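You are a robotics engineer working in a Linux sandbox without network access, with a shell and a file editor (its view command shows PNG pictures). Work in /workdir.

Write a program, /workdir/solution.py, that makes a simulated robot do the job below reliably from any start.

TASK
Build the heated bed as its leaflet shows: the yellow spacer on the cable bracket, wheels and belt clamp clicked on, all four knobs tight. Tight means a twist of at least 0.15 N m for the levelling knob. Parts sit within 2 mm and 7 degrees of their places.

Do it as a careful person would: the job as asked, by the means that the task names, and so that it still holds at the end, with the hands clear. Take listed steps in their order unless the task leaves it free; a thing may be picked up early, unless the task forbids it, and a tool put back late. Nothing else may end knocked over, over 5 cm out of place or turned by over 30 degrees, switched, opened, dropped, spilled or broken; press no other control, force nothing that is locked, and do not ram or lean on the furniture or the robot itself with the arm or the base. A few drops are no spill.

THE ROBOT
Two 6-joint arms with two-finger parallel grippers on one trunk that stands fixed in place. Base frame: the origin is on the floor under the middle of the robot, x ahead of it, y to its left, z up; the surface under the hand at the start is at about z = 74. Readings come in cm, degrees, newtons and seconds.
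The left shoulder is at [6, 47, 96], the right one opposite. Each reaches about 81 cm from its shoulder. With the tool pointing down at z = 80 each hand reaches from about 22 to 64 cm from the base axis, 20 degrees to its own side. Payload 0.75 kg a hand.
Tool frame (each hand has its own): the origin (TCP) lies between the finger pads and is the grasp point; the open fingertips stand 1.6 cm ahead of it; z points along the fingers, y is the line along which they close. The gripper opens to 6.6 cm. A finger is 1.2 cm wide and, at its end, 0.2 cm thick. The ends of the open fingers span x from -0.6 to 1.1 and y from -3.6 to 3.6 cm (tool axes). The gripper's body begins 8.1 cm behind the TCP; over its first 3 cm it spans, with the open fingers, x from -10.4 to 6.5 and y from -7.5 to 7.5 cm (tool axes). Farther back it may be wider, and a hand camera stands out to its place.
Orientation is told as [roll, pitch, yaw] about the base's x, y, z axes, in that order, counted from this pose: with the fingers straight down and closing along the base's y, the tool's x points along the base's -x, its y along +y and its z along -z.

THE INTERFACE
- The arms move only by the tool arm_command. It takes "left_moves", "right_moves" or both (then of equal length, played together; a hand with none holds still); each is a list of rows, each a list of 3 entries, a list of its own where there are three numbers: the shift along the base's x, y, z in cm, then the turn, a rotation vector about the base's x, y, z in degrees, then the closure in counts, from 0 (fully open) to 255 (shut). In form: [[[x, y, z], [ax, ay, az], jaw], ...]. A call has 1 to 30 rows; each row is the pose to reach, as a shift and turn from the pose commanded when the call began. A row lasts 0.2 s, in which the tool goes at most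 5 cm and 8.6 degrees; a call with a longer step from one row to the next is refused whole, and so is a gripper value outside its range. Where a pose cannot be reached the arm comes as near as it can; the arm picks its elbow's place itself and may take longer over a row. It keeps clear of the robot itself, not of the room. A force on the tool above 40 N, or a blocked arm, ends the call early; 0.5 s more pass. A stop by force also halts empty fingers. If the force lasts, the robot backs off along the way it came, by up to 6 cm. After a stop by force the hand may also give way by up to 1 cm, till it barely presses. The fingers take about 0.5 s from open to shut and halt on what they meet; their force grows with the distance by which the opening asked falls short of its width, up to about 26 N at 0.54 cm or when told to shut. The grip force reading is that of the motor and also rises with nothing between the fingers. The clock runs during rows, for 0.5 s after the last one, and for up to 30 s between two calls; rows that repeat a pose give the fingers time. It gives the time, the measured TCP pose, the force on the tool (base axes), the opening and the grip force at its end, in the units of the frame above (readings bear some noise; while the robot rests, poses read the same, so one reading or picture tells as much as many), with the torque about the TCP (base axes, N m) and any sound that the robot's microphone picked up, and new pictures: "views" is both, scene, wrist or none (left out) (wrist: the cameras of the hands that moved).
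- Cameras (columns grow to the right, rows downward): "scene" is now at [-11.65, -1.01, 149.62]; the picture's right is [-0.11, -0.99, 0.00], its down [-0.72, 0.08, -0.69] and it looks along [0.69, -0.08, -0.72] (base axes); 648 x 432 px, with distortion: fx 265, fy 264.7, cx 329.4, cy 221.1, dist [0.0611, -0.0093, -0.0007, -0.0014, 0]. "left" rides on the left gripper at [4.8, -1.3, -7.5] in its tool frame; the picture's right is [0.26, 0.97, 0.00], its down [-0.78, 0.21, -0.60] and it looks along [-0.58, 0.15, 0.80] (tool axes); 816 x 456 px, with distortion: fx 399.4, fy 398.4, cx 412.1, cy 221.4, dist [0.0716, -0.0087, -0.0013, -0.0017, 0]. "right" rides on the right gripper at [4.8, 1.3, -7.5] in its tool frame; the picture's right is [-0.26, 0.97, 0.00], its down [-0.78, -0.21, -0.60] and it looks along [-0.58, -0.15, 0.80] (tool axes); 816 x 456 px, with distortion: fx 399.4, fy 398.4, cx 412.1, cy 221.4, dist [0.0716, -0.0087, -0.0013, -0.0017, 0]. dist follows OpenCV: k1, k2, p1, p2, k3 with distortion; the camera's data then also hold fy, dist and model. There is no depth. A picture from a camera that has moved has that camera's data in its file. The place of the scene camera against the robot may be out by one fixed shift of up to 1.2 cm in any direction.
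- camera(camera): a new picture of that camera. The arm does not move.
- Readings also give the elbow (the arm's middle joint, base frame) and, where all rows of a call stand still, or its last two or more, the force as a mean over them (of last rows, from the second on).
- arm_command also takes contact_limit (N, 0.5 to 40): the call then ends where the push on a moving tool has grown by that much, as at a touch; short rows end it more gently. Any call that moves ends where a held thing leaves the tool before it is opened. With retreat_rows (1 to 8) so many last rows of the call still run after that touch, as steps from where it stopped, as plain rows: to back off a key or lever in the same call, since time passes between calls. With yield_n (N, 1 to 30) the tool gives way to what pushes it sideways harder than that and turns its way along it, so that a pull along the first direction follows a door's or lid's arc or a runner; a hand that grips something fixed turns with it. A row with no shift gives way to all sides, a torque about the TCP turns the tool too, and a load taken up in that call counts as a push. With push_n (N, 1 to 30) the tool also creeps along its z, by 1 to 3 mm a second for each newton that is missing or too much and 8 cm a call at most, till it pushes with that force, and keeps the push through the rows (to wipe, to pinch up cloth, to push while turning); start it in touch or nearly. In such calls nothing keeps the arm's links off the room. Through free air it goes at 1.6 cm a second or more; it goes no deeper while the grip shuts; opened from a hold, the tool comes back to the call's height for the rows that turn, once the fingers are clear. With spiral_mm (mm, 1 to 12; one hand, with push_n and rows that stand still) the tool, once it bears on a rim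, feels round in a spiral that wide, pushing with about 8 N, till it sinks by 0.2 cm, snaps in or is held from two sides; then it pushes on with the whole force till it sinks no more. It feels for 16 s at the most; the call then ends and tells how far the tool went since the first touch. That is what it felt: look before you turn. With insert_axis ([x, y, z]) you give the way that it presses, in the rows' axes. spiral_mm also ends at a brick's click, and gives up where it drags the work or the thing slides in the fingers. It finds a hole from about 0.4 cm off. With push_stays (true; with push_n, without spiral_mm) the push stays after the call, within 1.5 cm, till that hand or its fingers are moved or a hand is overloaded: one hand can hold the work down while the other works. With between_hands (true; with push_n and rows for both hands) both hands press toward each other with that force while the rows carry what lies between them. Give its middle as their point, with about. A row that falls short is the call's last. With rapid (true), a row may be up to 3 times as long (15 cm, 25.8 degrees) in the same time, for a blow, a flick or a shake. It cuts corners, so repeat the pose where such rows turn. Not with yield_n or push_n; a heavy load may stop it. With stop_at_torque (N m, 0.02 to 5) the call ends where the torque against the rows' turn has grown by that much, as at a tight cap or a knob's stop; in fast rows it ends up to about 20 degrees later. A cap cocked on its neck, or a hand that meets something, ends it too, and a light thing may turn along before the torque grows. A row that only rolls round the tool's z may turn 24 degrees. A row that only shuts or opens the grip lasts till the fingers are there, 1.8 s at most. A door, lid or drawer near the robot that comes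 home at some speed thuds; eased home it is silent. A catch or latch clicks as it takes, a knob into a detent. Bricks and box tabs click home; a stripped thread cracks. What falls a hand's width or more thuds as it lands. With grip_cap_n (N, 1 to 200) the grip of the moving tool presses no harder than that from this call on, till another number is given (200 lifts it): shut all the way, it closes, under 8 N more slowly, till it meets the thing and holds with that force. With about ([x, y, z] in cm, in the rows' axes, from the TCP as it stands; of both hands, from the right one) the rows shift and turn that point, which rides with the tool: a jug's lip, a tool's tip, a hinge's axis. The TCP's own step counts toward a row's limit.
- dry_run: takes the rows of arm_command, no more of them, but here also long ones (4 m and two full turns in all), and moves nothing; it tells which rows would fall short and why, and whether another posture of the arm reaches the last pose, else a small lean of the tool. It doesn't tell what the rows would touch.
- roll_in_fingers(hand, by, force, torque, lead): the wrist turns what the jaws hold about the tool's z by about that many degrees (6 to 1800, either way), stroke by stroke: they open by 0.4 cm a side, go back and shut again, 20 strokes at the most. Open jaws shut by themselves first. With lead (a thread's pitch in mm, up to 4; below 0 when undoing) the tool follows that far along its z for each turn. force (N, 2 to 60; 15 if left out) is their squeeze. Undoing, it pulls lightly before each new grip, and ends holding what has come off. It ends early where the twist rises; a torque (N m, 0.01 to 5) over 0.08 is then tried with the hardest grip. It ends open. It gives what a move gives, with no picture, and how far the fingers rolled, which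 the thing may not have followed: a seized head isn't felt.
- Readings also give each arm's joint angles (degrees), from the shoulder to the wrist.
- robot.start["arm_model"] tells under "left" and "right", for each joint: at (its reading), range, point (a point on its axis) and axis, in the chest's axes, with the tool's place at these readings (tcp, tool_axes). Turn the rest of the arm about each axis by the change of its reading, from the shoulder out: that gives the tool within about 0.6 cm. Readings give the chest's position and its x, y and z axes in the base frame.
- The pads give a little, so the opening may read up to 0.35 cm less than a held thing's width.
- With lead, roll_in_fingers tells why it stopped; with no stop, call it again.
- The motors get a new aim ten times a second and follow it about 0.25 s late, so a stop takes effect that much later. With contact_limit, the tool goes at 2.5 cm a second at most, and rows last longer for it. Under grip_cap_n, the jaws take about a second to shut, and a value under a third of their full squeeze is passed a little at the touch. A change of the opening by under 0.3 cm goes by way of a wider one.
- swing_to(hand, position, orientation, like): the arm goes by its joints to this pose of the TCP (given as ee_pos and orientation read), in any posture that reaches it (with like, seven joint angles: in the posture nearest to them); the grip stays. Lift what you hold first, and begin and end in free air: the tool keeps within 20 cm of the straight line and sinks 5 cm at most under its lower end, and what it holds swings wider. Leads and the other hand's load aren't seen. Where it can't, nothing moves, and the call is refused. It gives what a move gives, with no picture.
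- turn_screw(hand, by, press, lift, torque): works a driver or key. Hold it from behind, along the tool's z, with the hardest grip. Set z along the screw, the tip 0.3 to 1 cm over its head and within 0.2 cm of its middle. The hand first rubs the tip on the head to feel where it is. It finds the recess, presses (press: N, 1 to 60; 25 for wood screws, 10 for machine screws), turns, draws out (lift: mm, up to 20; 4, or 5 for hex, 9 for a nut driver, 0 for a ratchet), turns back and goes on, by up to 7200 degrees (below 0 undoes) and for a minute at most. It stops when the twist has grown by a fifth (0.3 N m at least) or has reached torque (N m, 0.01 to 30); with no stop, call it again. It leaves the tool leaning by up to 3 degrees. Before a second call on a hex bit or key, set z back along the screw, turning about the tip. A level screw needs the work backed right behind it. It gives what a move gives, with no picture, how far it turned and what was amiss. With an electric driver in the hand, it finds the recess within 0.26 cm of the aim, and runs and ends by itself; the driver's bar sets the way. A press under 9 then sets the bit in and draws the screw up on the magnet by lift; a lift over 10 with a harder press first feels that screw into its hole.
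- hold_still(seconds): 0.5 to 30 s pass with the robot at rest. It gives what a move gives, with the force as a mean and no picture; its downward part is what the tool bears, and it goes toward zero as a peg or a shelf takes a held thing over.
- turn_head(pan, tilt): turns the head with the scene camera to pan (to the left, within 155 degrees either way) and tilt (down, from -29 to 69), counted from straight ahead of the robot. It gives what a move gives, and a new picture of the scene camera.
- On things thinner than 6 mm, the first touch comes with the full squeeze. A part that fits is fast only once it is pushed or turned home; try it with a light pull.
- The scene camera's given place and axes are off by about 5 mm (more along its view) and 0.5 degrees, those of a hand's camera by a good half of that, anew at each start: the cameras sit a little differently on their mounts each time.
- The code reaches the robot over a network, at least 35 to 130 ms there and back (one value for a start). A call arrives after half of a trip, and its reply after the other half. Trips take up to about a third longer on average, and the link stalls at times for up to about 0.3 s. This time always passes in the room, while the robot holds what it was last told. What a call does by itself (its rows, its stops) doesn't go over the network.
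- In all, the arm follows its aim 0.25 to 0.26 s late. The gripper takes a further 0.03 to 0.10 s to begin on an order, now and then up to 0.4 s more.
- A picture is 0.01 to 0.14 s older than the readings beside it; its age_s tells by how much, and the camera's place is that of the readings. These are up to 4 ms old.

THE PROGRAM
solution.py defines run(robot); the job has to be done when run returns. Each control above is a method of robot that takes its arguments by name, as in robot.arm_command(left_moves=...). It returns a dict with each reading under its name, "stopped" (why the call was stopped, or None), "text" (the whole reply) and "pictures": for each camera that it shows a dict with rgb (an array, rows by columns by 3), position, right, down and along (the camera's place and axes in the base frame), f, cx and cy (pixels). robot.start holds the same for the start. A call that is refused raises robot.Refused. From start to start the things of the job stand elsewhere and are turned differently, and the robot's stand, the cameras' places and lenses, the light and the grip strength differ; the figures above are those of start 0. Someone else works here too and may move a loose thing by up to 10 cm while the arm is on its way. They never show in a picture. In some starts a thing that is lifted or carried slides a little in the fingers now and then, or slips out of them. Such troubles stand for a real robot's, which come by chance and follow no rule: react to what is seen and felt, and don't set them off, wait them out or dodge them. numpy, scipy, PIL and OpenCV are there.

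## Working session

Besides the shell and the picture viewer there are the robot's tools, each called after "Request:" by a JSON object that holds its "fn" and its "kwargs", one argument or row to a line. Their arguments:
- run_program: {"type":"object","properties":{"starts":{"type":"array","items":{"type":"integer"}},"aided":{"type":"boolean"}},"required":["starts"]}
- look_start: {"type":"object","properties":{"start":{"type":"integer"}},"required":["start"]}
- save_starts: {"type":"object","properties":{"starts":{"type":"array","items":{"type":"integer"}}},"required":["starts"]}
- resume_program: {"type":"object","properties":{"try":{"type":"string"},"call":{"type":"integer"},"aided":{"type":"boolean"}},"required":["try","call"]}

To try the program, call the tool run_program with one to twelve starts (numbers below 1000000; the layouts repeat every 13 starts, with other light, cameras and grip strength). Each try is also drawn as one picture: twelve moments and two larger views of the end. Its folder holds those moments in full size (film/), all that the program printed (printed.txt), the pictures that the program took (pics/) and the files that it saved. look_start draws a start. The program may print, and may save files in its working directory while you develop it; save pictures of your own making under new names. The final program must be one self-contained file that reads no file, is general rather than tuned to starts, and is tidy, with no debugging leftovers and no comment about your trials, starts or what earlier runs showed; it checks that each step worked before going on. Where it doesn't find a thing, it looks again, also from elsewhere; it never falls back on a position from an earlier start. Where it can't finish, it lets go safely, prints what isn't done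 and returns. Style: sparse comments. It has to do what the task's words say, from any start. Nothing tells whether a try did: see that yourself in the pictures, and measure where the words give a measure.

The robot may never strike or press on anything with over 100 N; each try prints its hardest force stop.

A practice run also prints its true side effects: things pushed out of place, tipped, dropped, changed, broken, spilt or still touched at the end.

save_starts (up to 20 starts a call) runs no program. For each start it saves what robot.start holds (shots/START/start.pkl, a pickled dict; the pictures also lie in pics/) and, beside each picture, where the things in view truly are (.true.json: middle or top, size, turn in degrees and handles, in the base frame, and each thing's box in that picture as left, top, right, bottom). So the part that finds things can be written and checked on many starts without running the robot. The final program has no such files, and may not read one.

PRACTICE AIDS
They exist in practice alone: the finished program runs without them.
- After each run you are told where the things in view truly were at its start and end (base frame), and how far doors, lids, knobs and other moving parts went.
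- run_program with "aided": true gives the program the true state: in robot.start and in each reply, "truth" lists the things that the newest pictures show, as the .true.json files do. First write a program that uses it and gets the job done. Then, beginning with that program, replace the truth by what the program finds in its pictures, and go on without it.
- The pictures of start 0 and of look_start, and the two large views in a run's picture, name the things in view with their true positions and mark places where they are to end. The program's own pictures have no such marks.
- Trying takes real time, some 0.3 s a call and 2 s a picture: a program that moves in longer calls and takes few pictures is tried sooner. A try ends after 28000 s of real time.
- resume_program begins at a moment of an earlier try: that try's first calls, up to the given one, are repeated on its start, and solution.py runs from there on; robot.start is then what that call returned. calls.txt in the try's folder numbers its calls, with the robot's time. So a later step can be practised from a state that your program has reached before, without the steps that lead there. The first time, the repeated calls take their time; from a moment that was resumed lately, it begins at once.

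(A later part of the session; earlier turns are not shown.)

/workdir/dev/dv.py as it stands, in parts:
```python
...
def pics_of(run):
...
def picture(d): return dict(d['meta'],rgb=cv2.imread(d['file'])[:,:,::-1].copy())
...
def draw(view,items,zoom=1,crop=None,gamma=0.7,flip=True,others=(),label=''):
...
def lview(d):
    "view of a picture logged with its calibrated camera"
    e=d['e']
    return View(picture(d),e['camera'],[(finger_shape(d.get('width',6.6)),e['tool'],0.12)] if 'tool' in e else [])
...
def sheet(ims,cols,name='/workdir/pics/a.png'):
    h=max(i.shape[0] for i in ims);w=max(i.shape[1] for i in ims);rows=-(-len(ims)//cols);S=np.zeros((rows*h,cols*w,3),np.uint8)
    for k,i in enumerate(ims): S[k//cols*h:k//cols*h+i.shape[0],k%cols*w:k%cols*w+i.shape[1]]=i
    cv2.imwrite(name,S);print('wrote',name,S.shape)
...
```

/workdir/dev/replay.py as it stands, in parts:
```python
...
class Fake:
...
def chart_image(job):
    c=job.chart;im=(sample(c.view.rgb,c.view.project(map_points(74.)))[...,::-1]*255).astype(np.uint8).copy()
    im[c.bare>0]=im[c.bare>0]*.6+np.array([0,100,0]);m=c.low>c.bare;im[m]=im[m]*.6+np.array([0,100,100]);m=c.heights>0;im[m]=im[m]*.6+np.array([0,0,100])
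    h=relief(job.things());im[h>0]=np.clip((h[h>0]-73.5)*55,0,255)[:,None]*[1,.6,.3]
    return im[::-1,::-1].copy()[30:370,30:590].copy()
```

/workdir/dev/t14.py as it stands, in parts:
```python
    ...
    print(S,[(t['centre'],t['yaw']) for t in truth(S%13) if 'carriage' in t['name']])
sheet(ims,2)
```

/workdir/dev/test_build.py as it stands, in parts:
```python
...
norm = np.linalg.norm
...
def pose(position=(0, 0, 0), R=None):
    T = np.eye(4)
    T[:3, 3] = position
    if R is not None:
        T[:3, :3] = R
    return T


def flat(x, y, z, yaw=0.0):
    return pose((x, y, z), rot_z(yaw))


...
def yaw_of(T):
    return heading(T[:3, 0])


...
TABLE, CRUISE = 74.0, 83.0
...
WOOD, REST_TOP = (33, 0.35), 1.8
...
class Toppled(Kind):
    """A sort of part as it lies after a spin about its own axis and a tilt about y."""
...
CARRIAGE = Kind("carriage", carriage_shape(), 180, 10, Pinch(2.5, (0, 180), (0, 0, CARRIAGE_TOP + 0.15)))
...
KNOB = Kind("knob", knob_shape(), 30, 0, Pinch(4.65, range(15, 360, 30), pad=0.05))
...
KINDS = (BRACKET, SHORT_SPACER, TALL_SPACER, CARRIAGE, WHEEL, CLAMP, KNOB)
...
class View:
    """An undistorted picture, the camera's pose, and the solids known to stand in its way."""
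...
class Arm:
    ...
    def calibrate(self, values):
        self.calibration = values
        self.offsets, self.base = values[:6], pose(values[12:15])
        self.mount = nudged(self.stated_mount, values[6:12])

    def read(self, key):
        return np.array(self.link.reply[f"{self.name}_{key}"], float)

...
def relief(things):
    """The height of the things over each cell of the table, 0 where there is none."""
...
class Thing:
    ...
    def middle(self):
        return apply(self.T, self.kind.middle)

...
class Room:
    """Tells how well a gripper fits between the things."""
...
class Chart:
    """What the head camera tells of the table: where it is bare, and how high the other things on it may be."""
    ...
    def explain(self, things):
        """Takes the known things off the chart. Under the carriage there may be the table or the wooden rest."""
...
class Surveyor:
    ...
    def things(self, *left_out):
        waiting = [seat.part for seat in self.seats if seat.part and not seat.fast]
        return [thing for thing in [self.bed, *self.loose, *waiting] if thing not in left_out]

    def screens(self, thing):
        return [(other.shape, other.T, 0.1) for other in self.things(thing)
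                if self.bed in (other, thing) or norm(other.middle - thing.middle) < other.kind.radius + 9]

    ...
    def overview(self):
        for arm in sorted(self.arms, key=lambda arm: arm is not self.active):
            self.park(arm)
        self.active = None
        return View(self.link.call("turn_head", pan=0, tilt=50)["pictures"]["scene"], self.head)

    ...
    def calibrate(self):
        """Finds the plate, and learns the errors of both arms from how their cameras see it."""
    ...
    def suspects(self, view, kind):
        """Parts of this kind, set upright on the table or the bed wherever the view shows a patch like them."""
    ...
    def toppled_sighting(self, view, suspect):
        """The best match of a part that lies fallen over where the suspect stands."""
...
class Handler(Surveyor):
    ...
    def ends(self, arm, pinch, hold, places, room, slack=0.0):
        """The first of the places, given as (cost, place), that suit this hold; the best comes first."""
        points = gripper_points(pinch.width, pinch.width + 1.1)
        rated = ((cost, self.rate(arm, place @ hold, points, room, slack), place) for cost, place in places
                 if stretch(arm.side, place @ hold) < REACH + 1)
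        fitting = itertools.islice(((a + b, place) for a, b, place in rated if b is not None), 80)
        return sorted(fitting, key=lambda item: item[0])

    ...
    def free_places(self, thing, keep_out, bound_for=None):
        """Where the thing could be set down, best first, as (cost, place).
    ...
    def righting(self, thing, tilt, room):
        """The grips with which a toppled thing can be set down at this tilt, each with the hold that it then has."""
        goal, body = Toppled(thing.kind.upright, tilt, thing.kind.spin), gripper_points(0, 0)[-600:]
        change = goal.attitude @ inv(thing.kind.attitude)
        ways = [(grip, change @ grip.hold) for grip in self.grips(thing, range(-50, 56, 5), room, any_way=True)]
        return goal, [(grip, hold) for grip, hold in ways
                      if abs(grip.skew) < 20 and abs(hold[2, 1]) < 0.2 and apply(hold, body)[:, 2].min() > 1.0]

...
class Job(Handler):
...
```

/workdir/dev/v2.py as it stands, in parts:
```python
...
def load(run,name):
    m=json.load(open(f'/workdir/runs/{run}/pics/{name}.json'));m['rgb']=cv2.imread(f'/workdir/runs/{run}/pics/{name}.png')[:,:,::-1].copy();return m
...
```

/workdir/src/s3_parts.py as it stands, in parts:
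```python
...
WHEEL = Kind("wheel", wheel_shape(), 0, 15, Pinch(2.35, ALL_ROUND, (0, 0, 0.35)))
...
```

Request:
{"fn": "run_program", "kwargs": {
  "starts": [26,28,33,35,36,39]
}}

```text
start 26: the program ran to its end; ended at 425 s after 211 calls; force stops 0; side effects: none; picture: runs/034_start26/film.png
truly, at the start (base frame, cm): heated bed plate middle [36.0, 4.5, 75.8], turned -91.0 degrees; cable bracket middle [53.1, 14.9, 74.7], turned -87.0 degrees; short bed spacer middle [57.4, 9.3, 74.7], turned -109.0 degrees; tall bed spacer middle [60.5, -21.2, 74.9], turned -31.0 degrees; tall bed spacer middle [52.4, 4.3, 74.9], turned 23.0 degrees; tall bed spacer middle [47.6, -18.6, 74.9], turned -135.0 degrees; bed carriage middle [44.9, 32.7, 76.2], turned -95.0 degrees; rail wheel middle [43.4, -12.3, 74.5], turned -124.0 degrees; rail wheel middle [34.3, -12.8, 74.5], turned 86.0 degrees; rail wheel middle [49.9, -24.6, 74.5], turned -108.0 degrees; rail wheel middle [43.2, -26.3, 74.5], turned -156.0 degrees; belt clamp middle [54.5, -28.5, 74.7], turned -38.0 degrees; levelling knob middle [26.0, -23.7, 74.7], turned -173.0 degrees; levelling knob middle [24.5, -33.2, 74.7], turned 155.0 degrees; levelling knob middle [60.3, -7.2, 74.7], turned 77.0 degrees; levelling knob middle [37.8, -37.1, 74.7], turned -100.0 degrees
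truly, at the end (base frame, cm): heated bed plate middle [36.0, 4.5, 75.8], turned -91.0 degrees; cable bracket middle [53.1, 14.9, 74.7], turned -87.0 degrees; short bed spacer middle [57.4, 9.3, 74.7], turned -109.0 degrees; tall bed spacer middle [60.5, -21.2, 74.9], turned -31.0 degrees; tall bed spacer middle [52.4, 4.3, 74.9], turned 23.0 degrees; tall bed spacer middle [33.8, -25.3, 74.9], turned -52.0 degrees; bed carriage middle [44.9, 32.7, 76.2], turned -95.0 degrees; rail wheel middle [43.4, -12.3, 74.5], turned -124.0 degrees; rail wheel middle [34.3, -12.8, 74.5], turned 86.0 degrees; rail wheel middle [49.9, -24.6, 74.5], turned -108.0 degrees; rail wheel middle [43.2, -26.3, 74.5], turned -156.0 degrees; belt clamp middle [39.3, -22.5, 74.7], turned -60.0 degrees; levelling knob middle [26.0, -23.7, 74.7], turned -173.0 degrees; levelling knob middle [24.5, -33.2, 74.7], turned 155.0 degrees; levelling knob middle [60.3, -7.2, 74.7], turned 77.0 degrees; levelling knob middle [37.8, -37.1, 74.7], turned -100.0 degrees

start 28: the program ran to its end; ended at 967 s after 543 calls; force stops 0; side effects: none; picture: runs/034_start28/film.png
truly, at the start (base frame, cm): heated bed plate middle [42.4, 3.1, 75.8], turned -97.0 degrees; cable bracket middle [60.1, 13.2, 74.7], turned -170.0 degrees; short bed spacer middle [35.5, -25.7, 74.7], turned 27.0 degrees; tall bed spacer middle [61.5, -21.0, 74.9], turned 123.0 degrees; tall bed spacer middle [48.7, -15.7, 74.9], turned -102.0 degrees; tall bed spacer middle [62.2, -15.5, 74.9], turned 62.0 degrees; bed carriage middle [45.9, 28.8, 75.0], turned -178.0 degrees; rail wheel middle [57.0, -19.4, 74.5], turned 29.0 degrees; rail wheel middle [25.2, -22.7, 74.5], turned 127.0 degrees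; rail wheel middle [60.1, -9.7, 74.5], turned 78.0 degrees; rail wheel middle [49.6, -32.3, 74.5], turned -29.0 degrees; belt clamp middle [59.6, 4.4, 74.7], turned -49.0 degrees; levelling knob middle [36.6, -32.6, 74.7], turned 60.0 degrees; levelling knob middle [41.0, -17.1, 74.7], turned 95.0 degrees; levelling knob middle [48.9, -23.0, 74.7], turned 60.0 degrees; levelling knob middle [71.0, -23.2, 74.7], turned 169.0 degrees
truly, at the end (base frame, cm): heated bed plate middle [42.4, 3.1, 75.8], turned -97.0 degrees; cable bracket middle [60.1, 13.2, 74.7], turned -170.0 degrees; short bed spacer middle [35.5, -25.7, 74.7], turned 27.0 degrees; tall bed spacer middle [61.5, -21.0, 74.9], turned 123.0 degrees; tall bed spacer middle [38.7, -28.8, 74.9], turned 173.0 degrees; tall bed spacer middle [62.2, -15.5, 74.9], turned 62.0 degrees; bed carriage middle [45.9, 28.8, 75.0], turned -178.0 degrees; rail wheel middle [57.0, -19.4, 74.5], turned 29.0 degrees; rail wheel middle [25.2, -22.7, 74.5], turned 127.0 degrees; rail wheel middle [60.1, -9.7, 74.5], turned 78.0 degrees; rail wheel middle [49.6, -32.3, 74.5], turned -29.0 degrees; belt clamp middle [59.6, 4.4, 74.7], turned -49.0 degrees; levelling knob middle [30.3, -28.7, 74.7], turned 159.0 degrees; levelling knob middle [41.0, -17.1, 74.7], turned 95.0 degrees; levelling knob middle [48.9, -23.0, 74.7], turned 60.0 degrees; levelling knob middle [71.0, -23.2, 74.7], turned 169.0 degrees

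start 33: the program ran to its end; ended at 646 s after 314 calls; force stops 1, the hardest at 40 N; side effects: none; picture: runs/034_start33/film.png
truly, at the start (base frame, cm): heated bed plate middle [44.0, -9.0, 75.8], turned -90.0 degrees; cable bracket middle [62.4, 6.7, 74.7], turned -19.0 degrees; short bed spacer middle [63.2, -20.9, 74.7], turned -103.0 degrees; tall bed spacer middle [64.5, -30.3, 74.9], turned 61.0 degrees; tall bed spacer middle [49.2, -40.1, 74.9], turned 157.0 degrees; tall bed spacer middle [60.4, -3.8, 74.9], turned 147.0 degrees; bed carriage middle [55.1, 19.3, 76.5], turned 26.0 degrees; rail wheel middle [66.3, -14.3, 74.5], turned 71.0 degrees; rail wheel middle [65.1, -39.4, 74.5], turned 164.0 degrees; rail wheel middle [49.6, -24.5, 74.5], turned 103.0 degrees; rail wheel middle [42.2, -35.9, 74.5], turned -150.0 degrees; belt clamp middle [56.1, -37.0, 74.7], turned 145.0 degrees; levelling knob middle [27.7, -25.2, 74.7], turned 98.0 degrees; levelling knob middle [38.4, -27.1, 74.7], turned -76.0 degrees; levelling knob middle [55.7, -28.3, 74.7], turned -159.0 degrees; levelling knob middle [33.0, -40.7, 74.7], turned 58.0 degrees
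truly, at the end (base frame, cm): heated bed plate middle [44.0, -9.0, 75.8], turned -90.0 degrees; cable bracket middle [62.4, 6.7, 74.7], turned -19.0 degrees; short bed spacer middle [63.2, -20.9, 74.7], turned -103.0 degrees; tall bed spacer middle [64.5, -30.3, 74.9], turned 61.0 degrees; tall bed spacer middle [49.2, -40.1, 74.9], turned 157.0 degrees; tall bed spacer middle [60.4, -3.8, 74.9], turned 147.0 degrees; bed carriage middle [55.1, 19.3, 76.5], turned 26.0 degrees; rail wheel middle [66.3, -14.3, 74.5], turned 71.0 degrees; rail wheel middle [65.1, -39.4, 74.5], turned 164.0 degrees; rail wheel middle [49.6, -24.5, 74.5], turned 103.0 degrees; rail wheel middle [42.2, -35.9, 74.5], turned -150.0 degrees; belt clamp middle [53.8, -38.8, 74.7], turned -148.0 degrees; levelling knob middle [27.7, -25.2, 74.7], turned 98.0 degrees; levelling knob middle [38.4, -27.1, 74.7], turned -76.0 degrees; levelling knob middle [55.7, -28.3, 74.7], turned -159.0 degrees; levelling knob middle [33.0, -40.7, 74.7], turned 58.0 degrees

start 35: the program ran to its end; ended at 651 s after 357 calls; force stops 0; side effects: none; picture: runs/034_start35/film.png
truly, at the start (base frame, cm): heated bed plate middle [39.0, -4.0, 75.8], turned -90.0 degrees; cable bracket middle [57.9, 15.4, 74.7], turned 124.0 degrees; short bed spacer middle [22.3, -37.9, 74.7], turned 143.0 degrees; tall bed spacer middle [60.4, -20.1, 74.9], turned 19.0 degrees; tall bed spacer middle [36.4, -29.5, 74.9], turned 8.0 degrees; tall bed spacer middle [55.3, -27.2, 74.9], turned 63.0 degrees; bed carriage middle [39.4, 24.1, 76.4], turned 83.0 degrees; rail wheel middle [58.9, -32.1, 74.5], turned -84.0 degrees; rail wheel middle [35.5, -20.5, 74.5], turned -138.0 degrees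; rail wheel middle [55.7, -2.8, 74.5], turned 38.0 degrees; rail wheel middle [54.9, -8.3, 74.5], turned 57.0 degrees; belt clamp middle [52.7, -21.1, 74.7], turned -73.0 degrees; levelling knob middle [22.7, -14.8, 74.7], turned -172.0 degrees; levelling knob middle [44.5, -31.2, 74.7], turned -172.0 degrees; levelling knob middle [27.9, -31.4, 74.7], turned -50.0 degrees; levelling knob middle [43.3, -21.5, 74.7], turned 165.0 degrees
truly, at the end (base frame, cm):

start 36: the program ran to its end; ended at 816 s after 416 calls; force stops 0; side effects: none; picture: runs/034_start36/film.png
truly, at the start (base frame, cm): heated bed plate middle [40.4, -4.1, 75.8], turned 86.0 degrees; cable bracket middle [62.3, 4.3, 74.7], turned -165.0 degrees; short bed spacer middle [57.2, -18.2, 74.7], turned -94.0 degrees; tall bed spacer middle [62.5, -12.1, 74.9], turned 103.0 degrees; tall bed spacer middle [29.7, -24.1, 74.9], turned 138.0 degrees; tall bed spacer middle [46.2, -38.2, 74.9], turned -36.0 degrees; bed carriage middle [52.6, 22.5, 76.0], turned 93.0 degrees; rail wheel middle [35.9, -25.6, 74.5], turned -14.0 degrees; rail wheel middle [47.2, -43.4, 74.5], turned -95.0 degrees; rail wheel middle [29.7, -39.2, 74.5], turned 159.0 degrees; rail wheel middle [50.5, -33.6, 74.5], turned -40.0 degrees; belt clamp middle [70.4, -35.7, 74.7], turned 129.0 degrees; levelling knob middle [45.1, -27.2, 74.7], turned -114.0 degrees; levelling knob middle [35.8, -35.2, 74.7], turned -71.0 degrees; levelling knob middle [63.5, -20.6, 74.7], turned 149.0 degrees; levelling knob middle [55.4, -40.9, 74.7], turned -97.0 degrees
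truly, at the end (base frame, cm): heated bed plate middle [40.4, -4.1, 75.8], turned 86.0 degrees; cable bracket middle [62.3, 4.3, 74.7], turned -165.0 degrees; short bed spacer middle [57.2, -18.2, 74.7], turned -94.0 degrees; tall bed spacer middle [62.5, -12.1, 74.9], turned 103.0 degrees; tall bed spacer middle [44.9, -33.8, 74.9], turned 113.0 degrees; tall bed spacer middle [46.2, -38.2, 74.9], turned -36.0 degrees; bed carriage middle [52.6, 22.5, 76.0], turned 93.0 degrees; rail wheel middle [35.9, -25.6, 74.5], turned -14.0 degrees; rail wheel middle [47.2, -43.4, 74.5], turned -95.0 degrees; rail wheel middle [29.7, -39.2, 74.5], turned 159.0 degrees; rail wheel middle [50.5, -33.6, 74.5], turned -40.0 degrees; belt clamp middle [70.4, -35.7, 74.7], turned 129.0 degrees; levelling knob middle [45.1, -27.2, 74.7], turned -114.0 degrees; levelling knob middle [37.7, -38.6, 74.7], turned -30.0 degrees; levelling knob middle [63.5, -20.6, 74.7], turned 149.0 degrees; levelling knob middle [55.4, -40.9, 74.7], turned -97.0 degrees

start 39: the program ran to its end; ended at 1590 s after 697 calls; force stops 0; side effects: none; picture: runs/034_start39/film.png
truly, at the start (base frame, cm): heated bed plate middle [36.0, 4.5, 75.8], turned -91.0 degrees; cable bracket middle [53.1, 14.9, 74.7], turned -87.0 degrees; short bed spacer middle [57.4, 9.3, 74.7], turned -109.0 degrees; tall bed spacer middle [60.5, -21.3, 74.9], turned -31.0 degrees; tall bed spacer middle [52.4, 4.3, 74.9], turned 23.0 degrees; tall bed spacer middle [47.5, -18.6, 74.9], turned -135.0 degrees; bed carriage middle [44.9, 32.7, 76.2], turned -95.0 degrees; rail wheel middle [43.4, -12.3, 74.5], turned -124.0 degrees; rail wheel middle [34.3, -12.8, 74.5], turned 86.0 degrees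; rail wheel middle [49.9, -24.7, 74.5], turned -108.0 degrees; rail wheel middle [43.2, -26.3, 74.5], turned -156.0 degrees; belt clamp middle [54.5, -28.5, 74.7], turned -38.0 degrees; levelling knob middle [26.0, -23.7, 74.7], turned -173.0 degrees; levelling knob middle [24.5, -33.2, 74.7], turned 155.0 degrees; levelling knob middle [60.3, -7.2, 74.7], turned 77.0 degrees; levelling knob middle [37.8, -37.1, 74.7], turned -100.0 degrees
truly, at the end (base frame, cm): heated bed plate middle [36.0, 4.5, 75.8], turned -91.0 degrees; cable bracket middle [53.1, 14.9, 74.7], turned -87.0 degrees; short bed spacer middle [57.4, 9.3, 74.7], turned -109.0 degrees; tall bed spacer middle [60.5, -21.3, 74.9], turned -31.0 degrees; tall bed spacer middle [52.4, 4.3, 74.9], turned 23.0 degrees; tall bed spacer middle [51.8, -19.1, 74.9], turned -132.0 degrees; bed carriage middle [44.9, 32.7, 76.2], turned -95.0 degrees; rail wheel middle [43.4, -12.3, 74.5], turned -124.0 degrees; rail wheel middle [34.3, -12.8, 74.5], turned 86.0 degrees; rail wheel middle [49.9, -24.7, 74.5], turned -108.0 degrees; rail wheel middle [38.6, -18.3, 75.1], turned -61.0 degrees; belt clamp middle [54.5, -28.5, 74.7], turned -38.0 degrees; levelling knob middle [26.0, -23.7, 74.7], turned -173.0 degrees; levelling knob middle [31.3, -28.8, 74.7], turned -135.0 degrees; levelling knob middle [60.3, -7.2, 74.7], turned 77.0 degrees; levelling knob middle [37.8, -37.1, 74.7], turned -100.0 degrees
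```

```bash
cd /workdir; cp dev/old/final_032.py solution.py; for s in 26 28 33 35 36 39; do echo == $s; grep -E "TOPPLE|STAND|ASIDE|TROUBLE|STOPPED" runs/034_start$s/out.txt | cut -c1-200; done
```

```text
== 26
[60] TOPPLE belt clamp right 50 90 1 [ 38.8 -20.6  74. ]
[72] TOPPLE orange spacer right 50 90 1 [ 34.  -19.4  74. ]
[164] TOPPLED [('orange spacer', [33.6, -19.1, 74.8], 89)] n 15 t 328.5
[169] STAND orange spacer right lean -40 tilt 0 [ 33.63 -19.1   74.8 ] -> [ 34.  -25.4  74. ] 49 t 333.2
[208] TOPPLED [] n 15 t 418.6
== 28
[59] TOPPLE knob right 50 90 1 [ 32.8 -20.6  74. ]
[70] TOPPLE orange spacer right 50 90 1 [ 30.4 -13.4  74. ]
[163] TOPPLED [('orange spacer', [31.0, -13.0, 74.8], 89), ('knob', [33.0, -20.4, 76.3], 90)] n 15 t 335.8
[172] STAND orange spacer right lean -40 tilt 0 [ 30.98 -12.96  74.8 ] -> [ 38.8 -29.   74. ] 51 t 341.3
[270] TOPPLED [('knob', [33.0, -20.4, 76.3], 90)] n 15 t 519.5
[280] STAND knob right lean 0 tilt 90 [ 33.02 -20.44  76.31] -> [ 30.4 -31.4  74. ] 11 t 524.6
[378] TOPPLED [('knob', [30.6, -31.1, 76.3], 90)] n 15 t 695.4
[388] STAND knob right lean 0 tilt 90 [ 30.62 -31.12  76.35] -> [ 31.6 -20.6  74. ] 8 t 701.0
[487] TOPPLED [('knob', [30.8, -21.2, 76.4], 90)] n 15 t 869.7
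[503] STAND knob right lean 45 tilt 0 [ 30.79 -21.17  76.37] -> [ 30.4 -29.   74. ] 66 t 874.4
[540] TOPPLED [] n 15 t 960.1
== 33
[76] TOPPLE belt clamp right 50 90 1 [ 48.4 -33.8  74. ]
[85] TOPPLE orange spacer right 50 90 1 [ 47.2 -31.4  74. ]
[93] STOPPED arm_command stopped in row 12 (right hand): the force on the tool passed its limit at 40 N (the readings are from after th
[93] TROUBLE the right arm stopped: stopped in row 12 (right hand): the force on the tool passed its limit at 40 N (the readings are from after the stop); the commanded pose is now the measured one
[258] TOPPLED [('belt clamp', [49.2, -33.7, 75.8], 90)] n 15 t 526.4
[258] STAND belt clamp right lean 50 tilt 0 [ 49.19 -33.68  75.8 ] -> [ 54.4 -38.6  74. ] 77 t 526.4
[311] TOPPLED [] n 15 t 640.4
== 35
[78] TOPPLE knob right 50 90 1 [ 28.  -21.8  74. ]
[89] TOPPLE orange spacer right 50 90 1 [ 34. -35.  74.]
[182] TOPPLED [('orange spacer', [34.4, -35.2, 74.8], 90), ('knob', [28.2, -21.8, 76.3], 90)] n 15 t 352.2
[197] STAND orange spacer right lean -25 tilt 12 [ 34.39 -35.15  74.79] -> [ 41.2 -36.2  74. ] 46 t 356.6
[299] TOPPLED [('knob', [28.3, -21.8, 76.3], 90)] n 15 t 542.7
[306] STAND knob right lean -40 tilt 0 [ 28.28 -21.82  76.33] -> [ 32.8 -29.   74. ] 51 t 547.1
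[354] TOPPLED [] n 15 t 646.3
== 36
[61] TOPPLE knob right 50 90 1 [ 29.2 -32.6  74. ]
[74] TOPPLE orange spacer right 50 90 1 [ 35.2 -32.6  74. ]
[166] TOPPLED [('orange spacer', [35.6, -32.0, 74.8], 90), ('knob', [28.9, -32.9, 76.3], 90)] n 15 t 347.0
[175] STAND orange spacer right lean 0 tilt 90 [ 35.58 -32.02  74.79] -> [ 38.8 -36.2  74. ] 14 t 353.5
[273] TOPPLED [('orange spacer', [39.0, -36.0, 74.8], 90), ('knob', [28.8, -32.9, 76.3], 90)] n 15 t 534.9
[273] STAND orange spacer right lean -40 tilt 0 [ 38.96 -36.04  74.79] -> [ 44.8 -33.8  74. ] 54 t 534.9
[373] TOPPLED [('knob', [28.9, -32.9, 76.3], 90)] n 15 t 726.5
[379] STAND knob right lean -40 tilt 0 [ 28.88 -32.88  76.31] -> [ 37.6 -38.6  74. ] 50 t 730.9
[413] TOPPLED [] n 15 t 809.7
== 39
[64] TOPPLE knob right 40 90 1 [ 32.8 -27.8  74. ]
[75] TOPPLE wheel right 50 90 1 [ 36.4 -20.6  74. ]
[167] TOPPLED [('wheel', [37.1, -21.0, 75.2], 90), ('knob', [33.5, -27.5, 76.3], 91)] n 15 t 392.0
[169] STAND wheel right lean 0 tilt 90 [ 37.12 -21.04  75.19] -> [ 42.4 -20.6  74. ] 2 t 400.5
[265] TOPPLED [('wheel', [43.7, 27.6, 75.2], 98), ('knob', [33.5, -27.5, 76.3], 91)] n 15 t 617.5
[274] STAND knob right lean 0 tilt 90 [ 33.51 -27.49  76.31] -> [ 41.2 -27.8  74. ] 10 t 626.4
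[371] TOPPLED [('wheel', [42.3, -20.5, 75.2], 89), ('knob', [41.2, -28.0, 76.3], 90)] n 15 t 856.0
[373] STAND wheel right lean 0 tilt 90 [ 42.27 -20.49  75.19] -> [ 34.  -18.2  74. ] 7 t 865.9
[468] TOPPLED [('wheel', [55.0, 13.7, 75.0], 35), ('knob', [41.2, -27.9, 76.3], 90)] n 15 t 1086.0
[470] STAND knob right lean 45 tilt 0 [ 41.24 -27.95  76.31] -> [ 31.6 -29.   74. ] 62 t 1097.0
[567] TOPPLED [('wheel', [34.1, -18.3, 75.2], 92)] n 15 t 1323.9
[576] STAND wheel right lean 0 tilt 90 [ 34.06 -18.26  75.2 ] -> [ 38.8 -18.2  74. ] 2 t 1332.6
[672] TOPPLED [('wheel', [39.0, -18.3, 75.2], 90)] n 15 t 1549.6
[679] ASIDE orange spacer right lean 0 skew 0 w 1.6 [ 47.75 -18.76  74.9 ] -> [ 52.  -19.4  74. ] 1 t 1557.7
```

```bash
cd /workdir/dev; cat > v9.py <<'E'
from replay import *
from multiprocessing import Pool
def work(a):
    run,lo,hi=a
    job=Job(Fake(run,70));job.calibrate();job.chart=Chart(job.overview(),job.bed)
    out=[]
    P=[d for d in pics_of(run) if lo<d['i']<hi and d['cam']!='scene']
    for d in P[-23:]:
        v=lview(d)
        for t in job.suspects(v,WHEEL):
            if min(norm(t.middle[:2]-p) for p in np.array([(42.3,-20.5),(43.7,27.6),(34.1,-18.3),(55,13.7)]))>2: continue
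            for m,t in job.toppled_sighting(v,t):
                tilt=round(np.degrees(np.arccos(t.kind.attitude[2,2])))
                out.append((f"{d['i']} {m:.2f} {t.middle.round(1)} yaw {yaw_of(t.T):.0f} tilt {tilt}",draw(v,[(t.shape,t.T)],3,64,others=job.screens(t),label=f"{d['i']} {m:.2f} t{tilt}")))
    return out
if __name__=='__main__':
    R=Pool(2).map(work,[('034_start39',176,265),('034_start39',380,468)]);R=[x for r in R for x in r]
    for s,_ in R: print(s)
    sheet([i for _,i in R][:28],7)
E
time python3 v9.py; grep -n "def wheel_shape" -A14 ../src/s3_parts.py; grep -n "def tint" -A12 ../src/s4_vision.py
```

```text
223 0.75 [ 42.6 -20.6  75.2] yaw 31 tilt 88
245 0.68 [ 42.4 -20.7  75.2] yaw 28 tilt 86
249 0.76 [55.  13.1 75. ] yaw 93 tilt 36
262 0.61 [52.8 13.1 75.2] yaw 20 tilt 94
428 0.72 [ 34.2 -18.1  75.2] yaw 45 tilt 91
446 0.73 [ 34.  -18.3  75.2] yaw 44 tilt 91
448 0.68 [ 34.  -18.4  75.2] yaw 46 tilt 90
452 0.75 [55.  13.7 75. ] yaw 93 tilt 35
454 0.68 [ 34.2 -18.4  75.2] yaw 45 tilt 91
465 0.64 [52.8 13.  75.2] yaw 14 tilt 95
wrote /workdir/pics/a.png (384, 1344, 3)
84:def wheel_shape():
85-    shape = Shape()
86-    shape.rod((0, 0), 1.19, 0.21, 0.79, 3)
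87-    shape.block(circle((0, 0), 0.98, 20), 0, 1.0)
88-    for radius, z in ((0.98, 0), (1.19, 0.21), (1.19, 0.79), (0.98, 1.0)):
89-        shape.ring((0, 0), radius, z, 24, fine=radius < 1)
90-    shape.ring((0, 0), 0.757, 1.0, 32, light=1)
91-    shape.ring((0, 0), 0.29, 1.0, 12, fine=True, light=-1)
92-    return shape
93-
94-
95-def clamp_shape():
96-    shape = Shape((122, 0.33))
97-    shape.box(rectangle(-0.7, 0.7, -1.8, 1.8), 0, 0.8, 5)
98-    for x in (-0.7, 0.13):
64:    def tint(self, colour):
65-        """How much each pixel has of the colour, from 0 to 1."""
66-        if colour not in self.tints:
67-            share = self.chroma() * np.complex64(np.exp(-1j * np.radians(colour[0])) / colour[1])
68-            self.tints[colour] = np.clip(1.6 * (share.real - 1.5 * np.abs(share.imag)) - 0.2, 0, 1)
69-        return self.tints[colour]
70-
71:    def tinted(self, shape):
72-        """The view in which a coloured shape is matched by its outline alone."""
73-        if shape.colour is None:
74-            return self
75-        view = copy.copy(self)
76-        view.lab, view.slopes, view.outlines = self.tint(shape.colour)[..., None] * np.float32([30, 0, 0]), {}, True
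77-        return view
78-
79-    def slope(self, blur):
80-        """Colour gradients, scaled so that a step gives about its height."""
81-        if blur not in self.slopes:
82-            soft = cv2.GaussianBlur(self.lab, (0, 0), blur) * float(1.25 * np.hypot(blur, 1.0))
83-            self.slopes[blur] = np.stack([cv2.Sobel(soft, cv2.CV_32F, 1, 0, ksize=1),
real	0m19.743s
user	0m37.198s
sys	0m0.651s
```

View /workdir/pics/a.png

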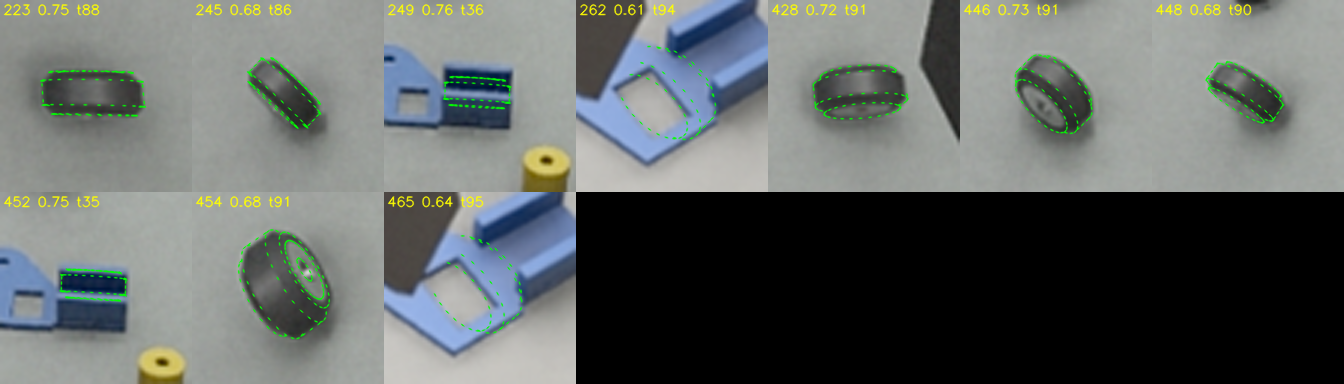

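```bash
cd /workdir/dev; cat > v10.py <<'E'
from replay import *
import re
run='034_start39'
def state(call):
    job=Job(Fake(run,70));job.calibrate();job.chart=Chart(job.overview(),job.bed)
    line=[l for l in open(f'/workdir/runs/{run}/out.txt') if l.startswith(f'[{call}] SURVEY')][0]
    K={k.name[:3]:k for k in KINDS}
    for n,p in re.findall(r'(\w\w\w)\[([^\]]*)\]',line):
        p=np.array(p.split(),float);k=K[n];job.loose.append(Thing(k,flat(*p,74+(k is CARRIAGE),-90)@pose(-k.middle*[1,1,0])))
    job.cleared=lambda a,b:True
    return job
for call,p,yaw in ((371,(42.3,-20.5),30),(567,(34.1,-18.3),45)):
    job=state(call);t=min(job.loose,key=lambda t:norm(t.middle[:2]-p));job.loose.remove(t)
    for o in job.loose:
        if o.kind is KNOB and norm(o.middle[:2]-(41.2,-28))<1: o.kind=Toppled(KNOB,90,0);o.shape=o.kind.shape
    job.chart.explain(job.things())
    for dy in (-15,0,15):
        t=Thing(Toppled(WHEEL,90,0),flat(*p,74,yaw+dy))
        cluttered = np.float32(TABLE + REST_TOP + 0.5) * (job.chart.table > job.chart.bare)
        room = Room(np.maximum.reduce([relief(job.things()), job.chart.heights, cluttered]))
        for tilt in (0,12):
            goal,ways=job.righting(t,tilt,room)
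            places=job.free_places(Thing(goal,t.T),0)[::7]
            print(call,dy,tilt,[(g.arm.name[0],g.lean,g.skew,round(g.cost),len(job.ends(g.arm,g.pinch,h,places,room))) for g,h in ways][:8])
E
python3 v10.py; grep -n "dry_run" -c /workdir/runs/034_start39/calls.txt; sed -n 566,580p /workdir/runs/034_start39/calls.txt | cut -c1-150; python3 - <<'E'
import pickle
L=pickle.load(open('/workdir/runs/034_start39/log.pkl','rb'))
for k in list(range(167,170))+list(range(567,577))+list(range(672,680)):
    if L[k]['name']=='dry_run': print(k,L[k]['r']['text'][:230].replace('\n',' '))
E
```

```text
371 -15 0 [('r', -40, 0, 52, 80), ('r', -40, -12, 55, 80), ('r', 45, -12, 71, 61)]
371 -15 12 [('r', -25, 0, 31, 80), ('r', -30, 0, 36, 80), ('r', -25, 12, 36, 80), ('r', -35, 0, 37, 80), ('r', -25, -12, 38, 80), ('r', -30, 12, 41, 80), ('r', -30, -12, 43, 80), ('r', -35, -12, 48, 80)]
371 0 0 []
371 0 12 [('r', -25, 0, 25, 80), ('r', -30, 0, 30, 80), ('r', -25, 12, 32, 80), ('r', -30, 12, 37, 80), ('r', -25, -12, 37, 80), ('r', -35, 0, 37, 80), ('r', -30, -12, 42, 80), ('r', -35, 12, 44, 80)]
371 15 0 []
371 15 12 [('r', -25, 0, 26, 80), ('r', -30, 0, 31, 80), ('r', -25, -12, 31, 80), ('r', -25, 12, 33, 80), ('r', -30, -12, 36, 80), ('r', -30, 12, 38, 80), ('r', -35, 0, 38, 80), ('r', -35, -12, 43, 80)]
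567 -15 0 [('r', -40, 0, 46, 80), ('r', -40, 12, 46, 80), ('r', -40, -12, 53, 80), ('r', 45, -12, 59, 57), ('r', 50, -12, 64, 80)]
567 -15 12 [('r', -25, 0, 26, 80), ('r', -30, 0, 31, 80), ('r', -25, 12, 31, 80), ('r', -25, -12, 32, 80), ('r', -35, 0, 36, 80), ('r', -30, 12, 36, 80), ('r', -30, -12, 37, 80), ('r', -35, 12, 41, 80)]
567 0 0 [('r', -40, 0, 40, 80), ('r', -40, 12, 47, 80), ('r', -40, -12, 52, 80)]
567 0 12 [('r', -25, 0, 25, 80), ('r', -30, 0, 30, 80), ('r', -25, -12, 31, 80), ('r', -25, 12, 32, 80), ('r', -35, 0, 35, 80), ('r', -30, -12, 36, 80), ('r', -30, 12, 37, 80), ('r', -40, 0, 40, 80)]
567 15 0 [('r', -40, 0, 41, 80), ('r', -40, -12, 47, 80), ('r', -40, 12, 48, 80), ('r', 45, 0, 53, 57), ('r', 50, 0, 58, 80), ('r', 45, 12, 59, 57), ('r', 50, 12, 64, 80)]
567 15 12 [('r', -25, 0, 26, 80), ('r', -30, 0, 31, 80), ('r', -25, -12, 32, 80), ('r', -25, 12, 33, 80), ('r', -35, 0, 36, 80), ('r', -30, -12, 37, 80), ('r', -30, 12, 38, 80), ('r', -40, 0, 41, 80)]
29
566 1323.9 s arm_command
567 1324.0 s camera
568 1332.6 s arm_command
569 1332.7 s dry_run
570 1332.8 s dry_run
571 1332.8 s dry_run
572 1332.8 s dry_run
573 1332.9 s dry_run
574 1333.0 s dry_run
575 1333.0 s dry_run
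576 1333.1 s dry_run
577 1337.6 s arm_command
578 1337.6 s camera
579 1340.8 s arm_command
580 1343.1 s arm_command
168 right hand would fall short: row 6, 7, 8, 9 (row 6: joint 6 at its end (1 is at the shoulder); short by 0.8 cm and 35.0 degrees; another posture of the arm reaches the last pose)
568 every row is in reach
569 every row is in reach
570 every row is in reach
571 every row is in reach
572 every row is in reach
573 every row is in reach
574 every row is in reach
575 every row is in reach
673 every row is in reach
674 every row is in reach
675 every row is in reach
676 every row is in reach
677 every row is in reach
678 every row is in reach
```

```bash
cd /workdir/dev; python3 - <<'E'
s=open('v10.py').read()
s=s.replace("    line=[l","    job.chart=Chart(View(picture([d for d in pics_of(run) if d['cam']=='scene' and d['i']<call][-1]),job.head),job.bed)\n    line=[l")
s=s.replace("    job.chart.explain(job.things())\n    for dy in (-15,0,15):","    job.chart.explain(job.things()+[Thing(Toppled(WHEEL,90,0),flat(*p,74,yaw))]);ims.append(cv2.resize(chart_image(job)[100:300,230:480],None,fx=2.5,fy=2.5,interpolation=0))\n    for dy in (0,):")
s=s.replace("for call,p,yaw in","ims=[]\nfor call,p,yaw in")+"sheet(ims,2)\n"
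open('v10.py','w').write(s)
E
python3 v10.py
```

```text
371 0 0 []
371 0 12 [('r', -25, 0, 25, 80), ('r', -30, 0, 30, 80), ('r', -25, 12, 32, 80), ('r', -25, -12, 32, 80), ('r', -30, 12, 37, 80), ('r', -30, -12, 37, 80), ('r', -35, 0, 37, 80), ('r', -35, -12, 43, 80)]
567 0 0 [('r', -40, 0, 40, 80), ('r', -40, 12, 47, 80), ('r', -40, -12, 52, 80)]
567 0 12 [('r', -25, 0, 25, 80), ('r', -30, 0, 30, 80), ('r', -25, -12, 31, 80), ('r', -25, 12, 32, 80), ('r', -35, 0, 35, 80), ('r', -30, -12, 36, 80), ('r', -30, 12, 37, 80), ('r', -40, 0, 40, 80)]
wrote /workdir/pics/a.png (500, 1250, 3)
```

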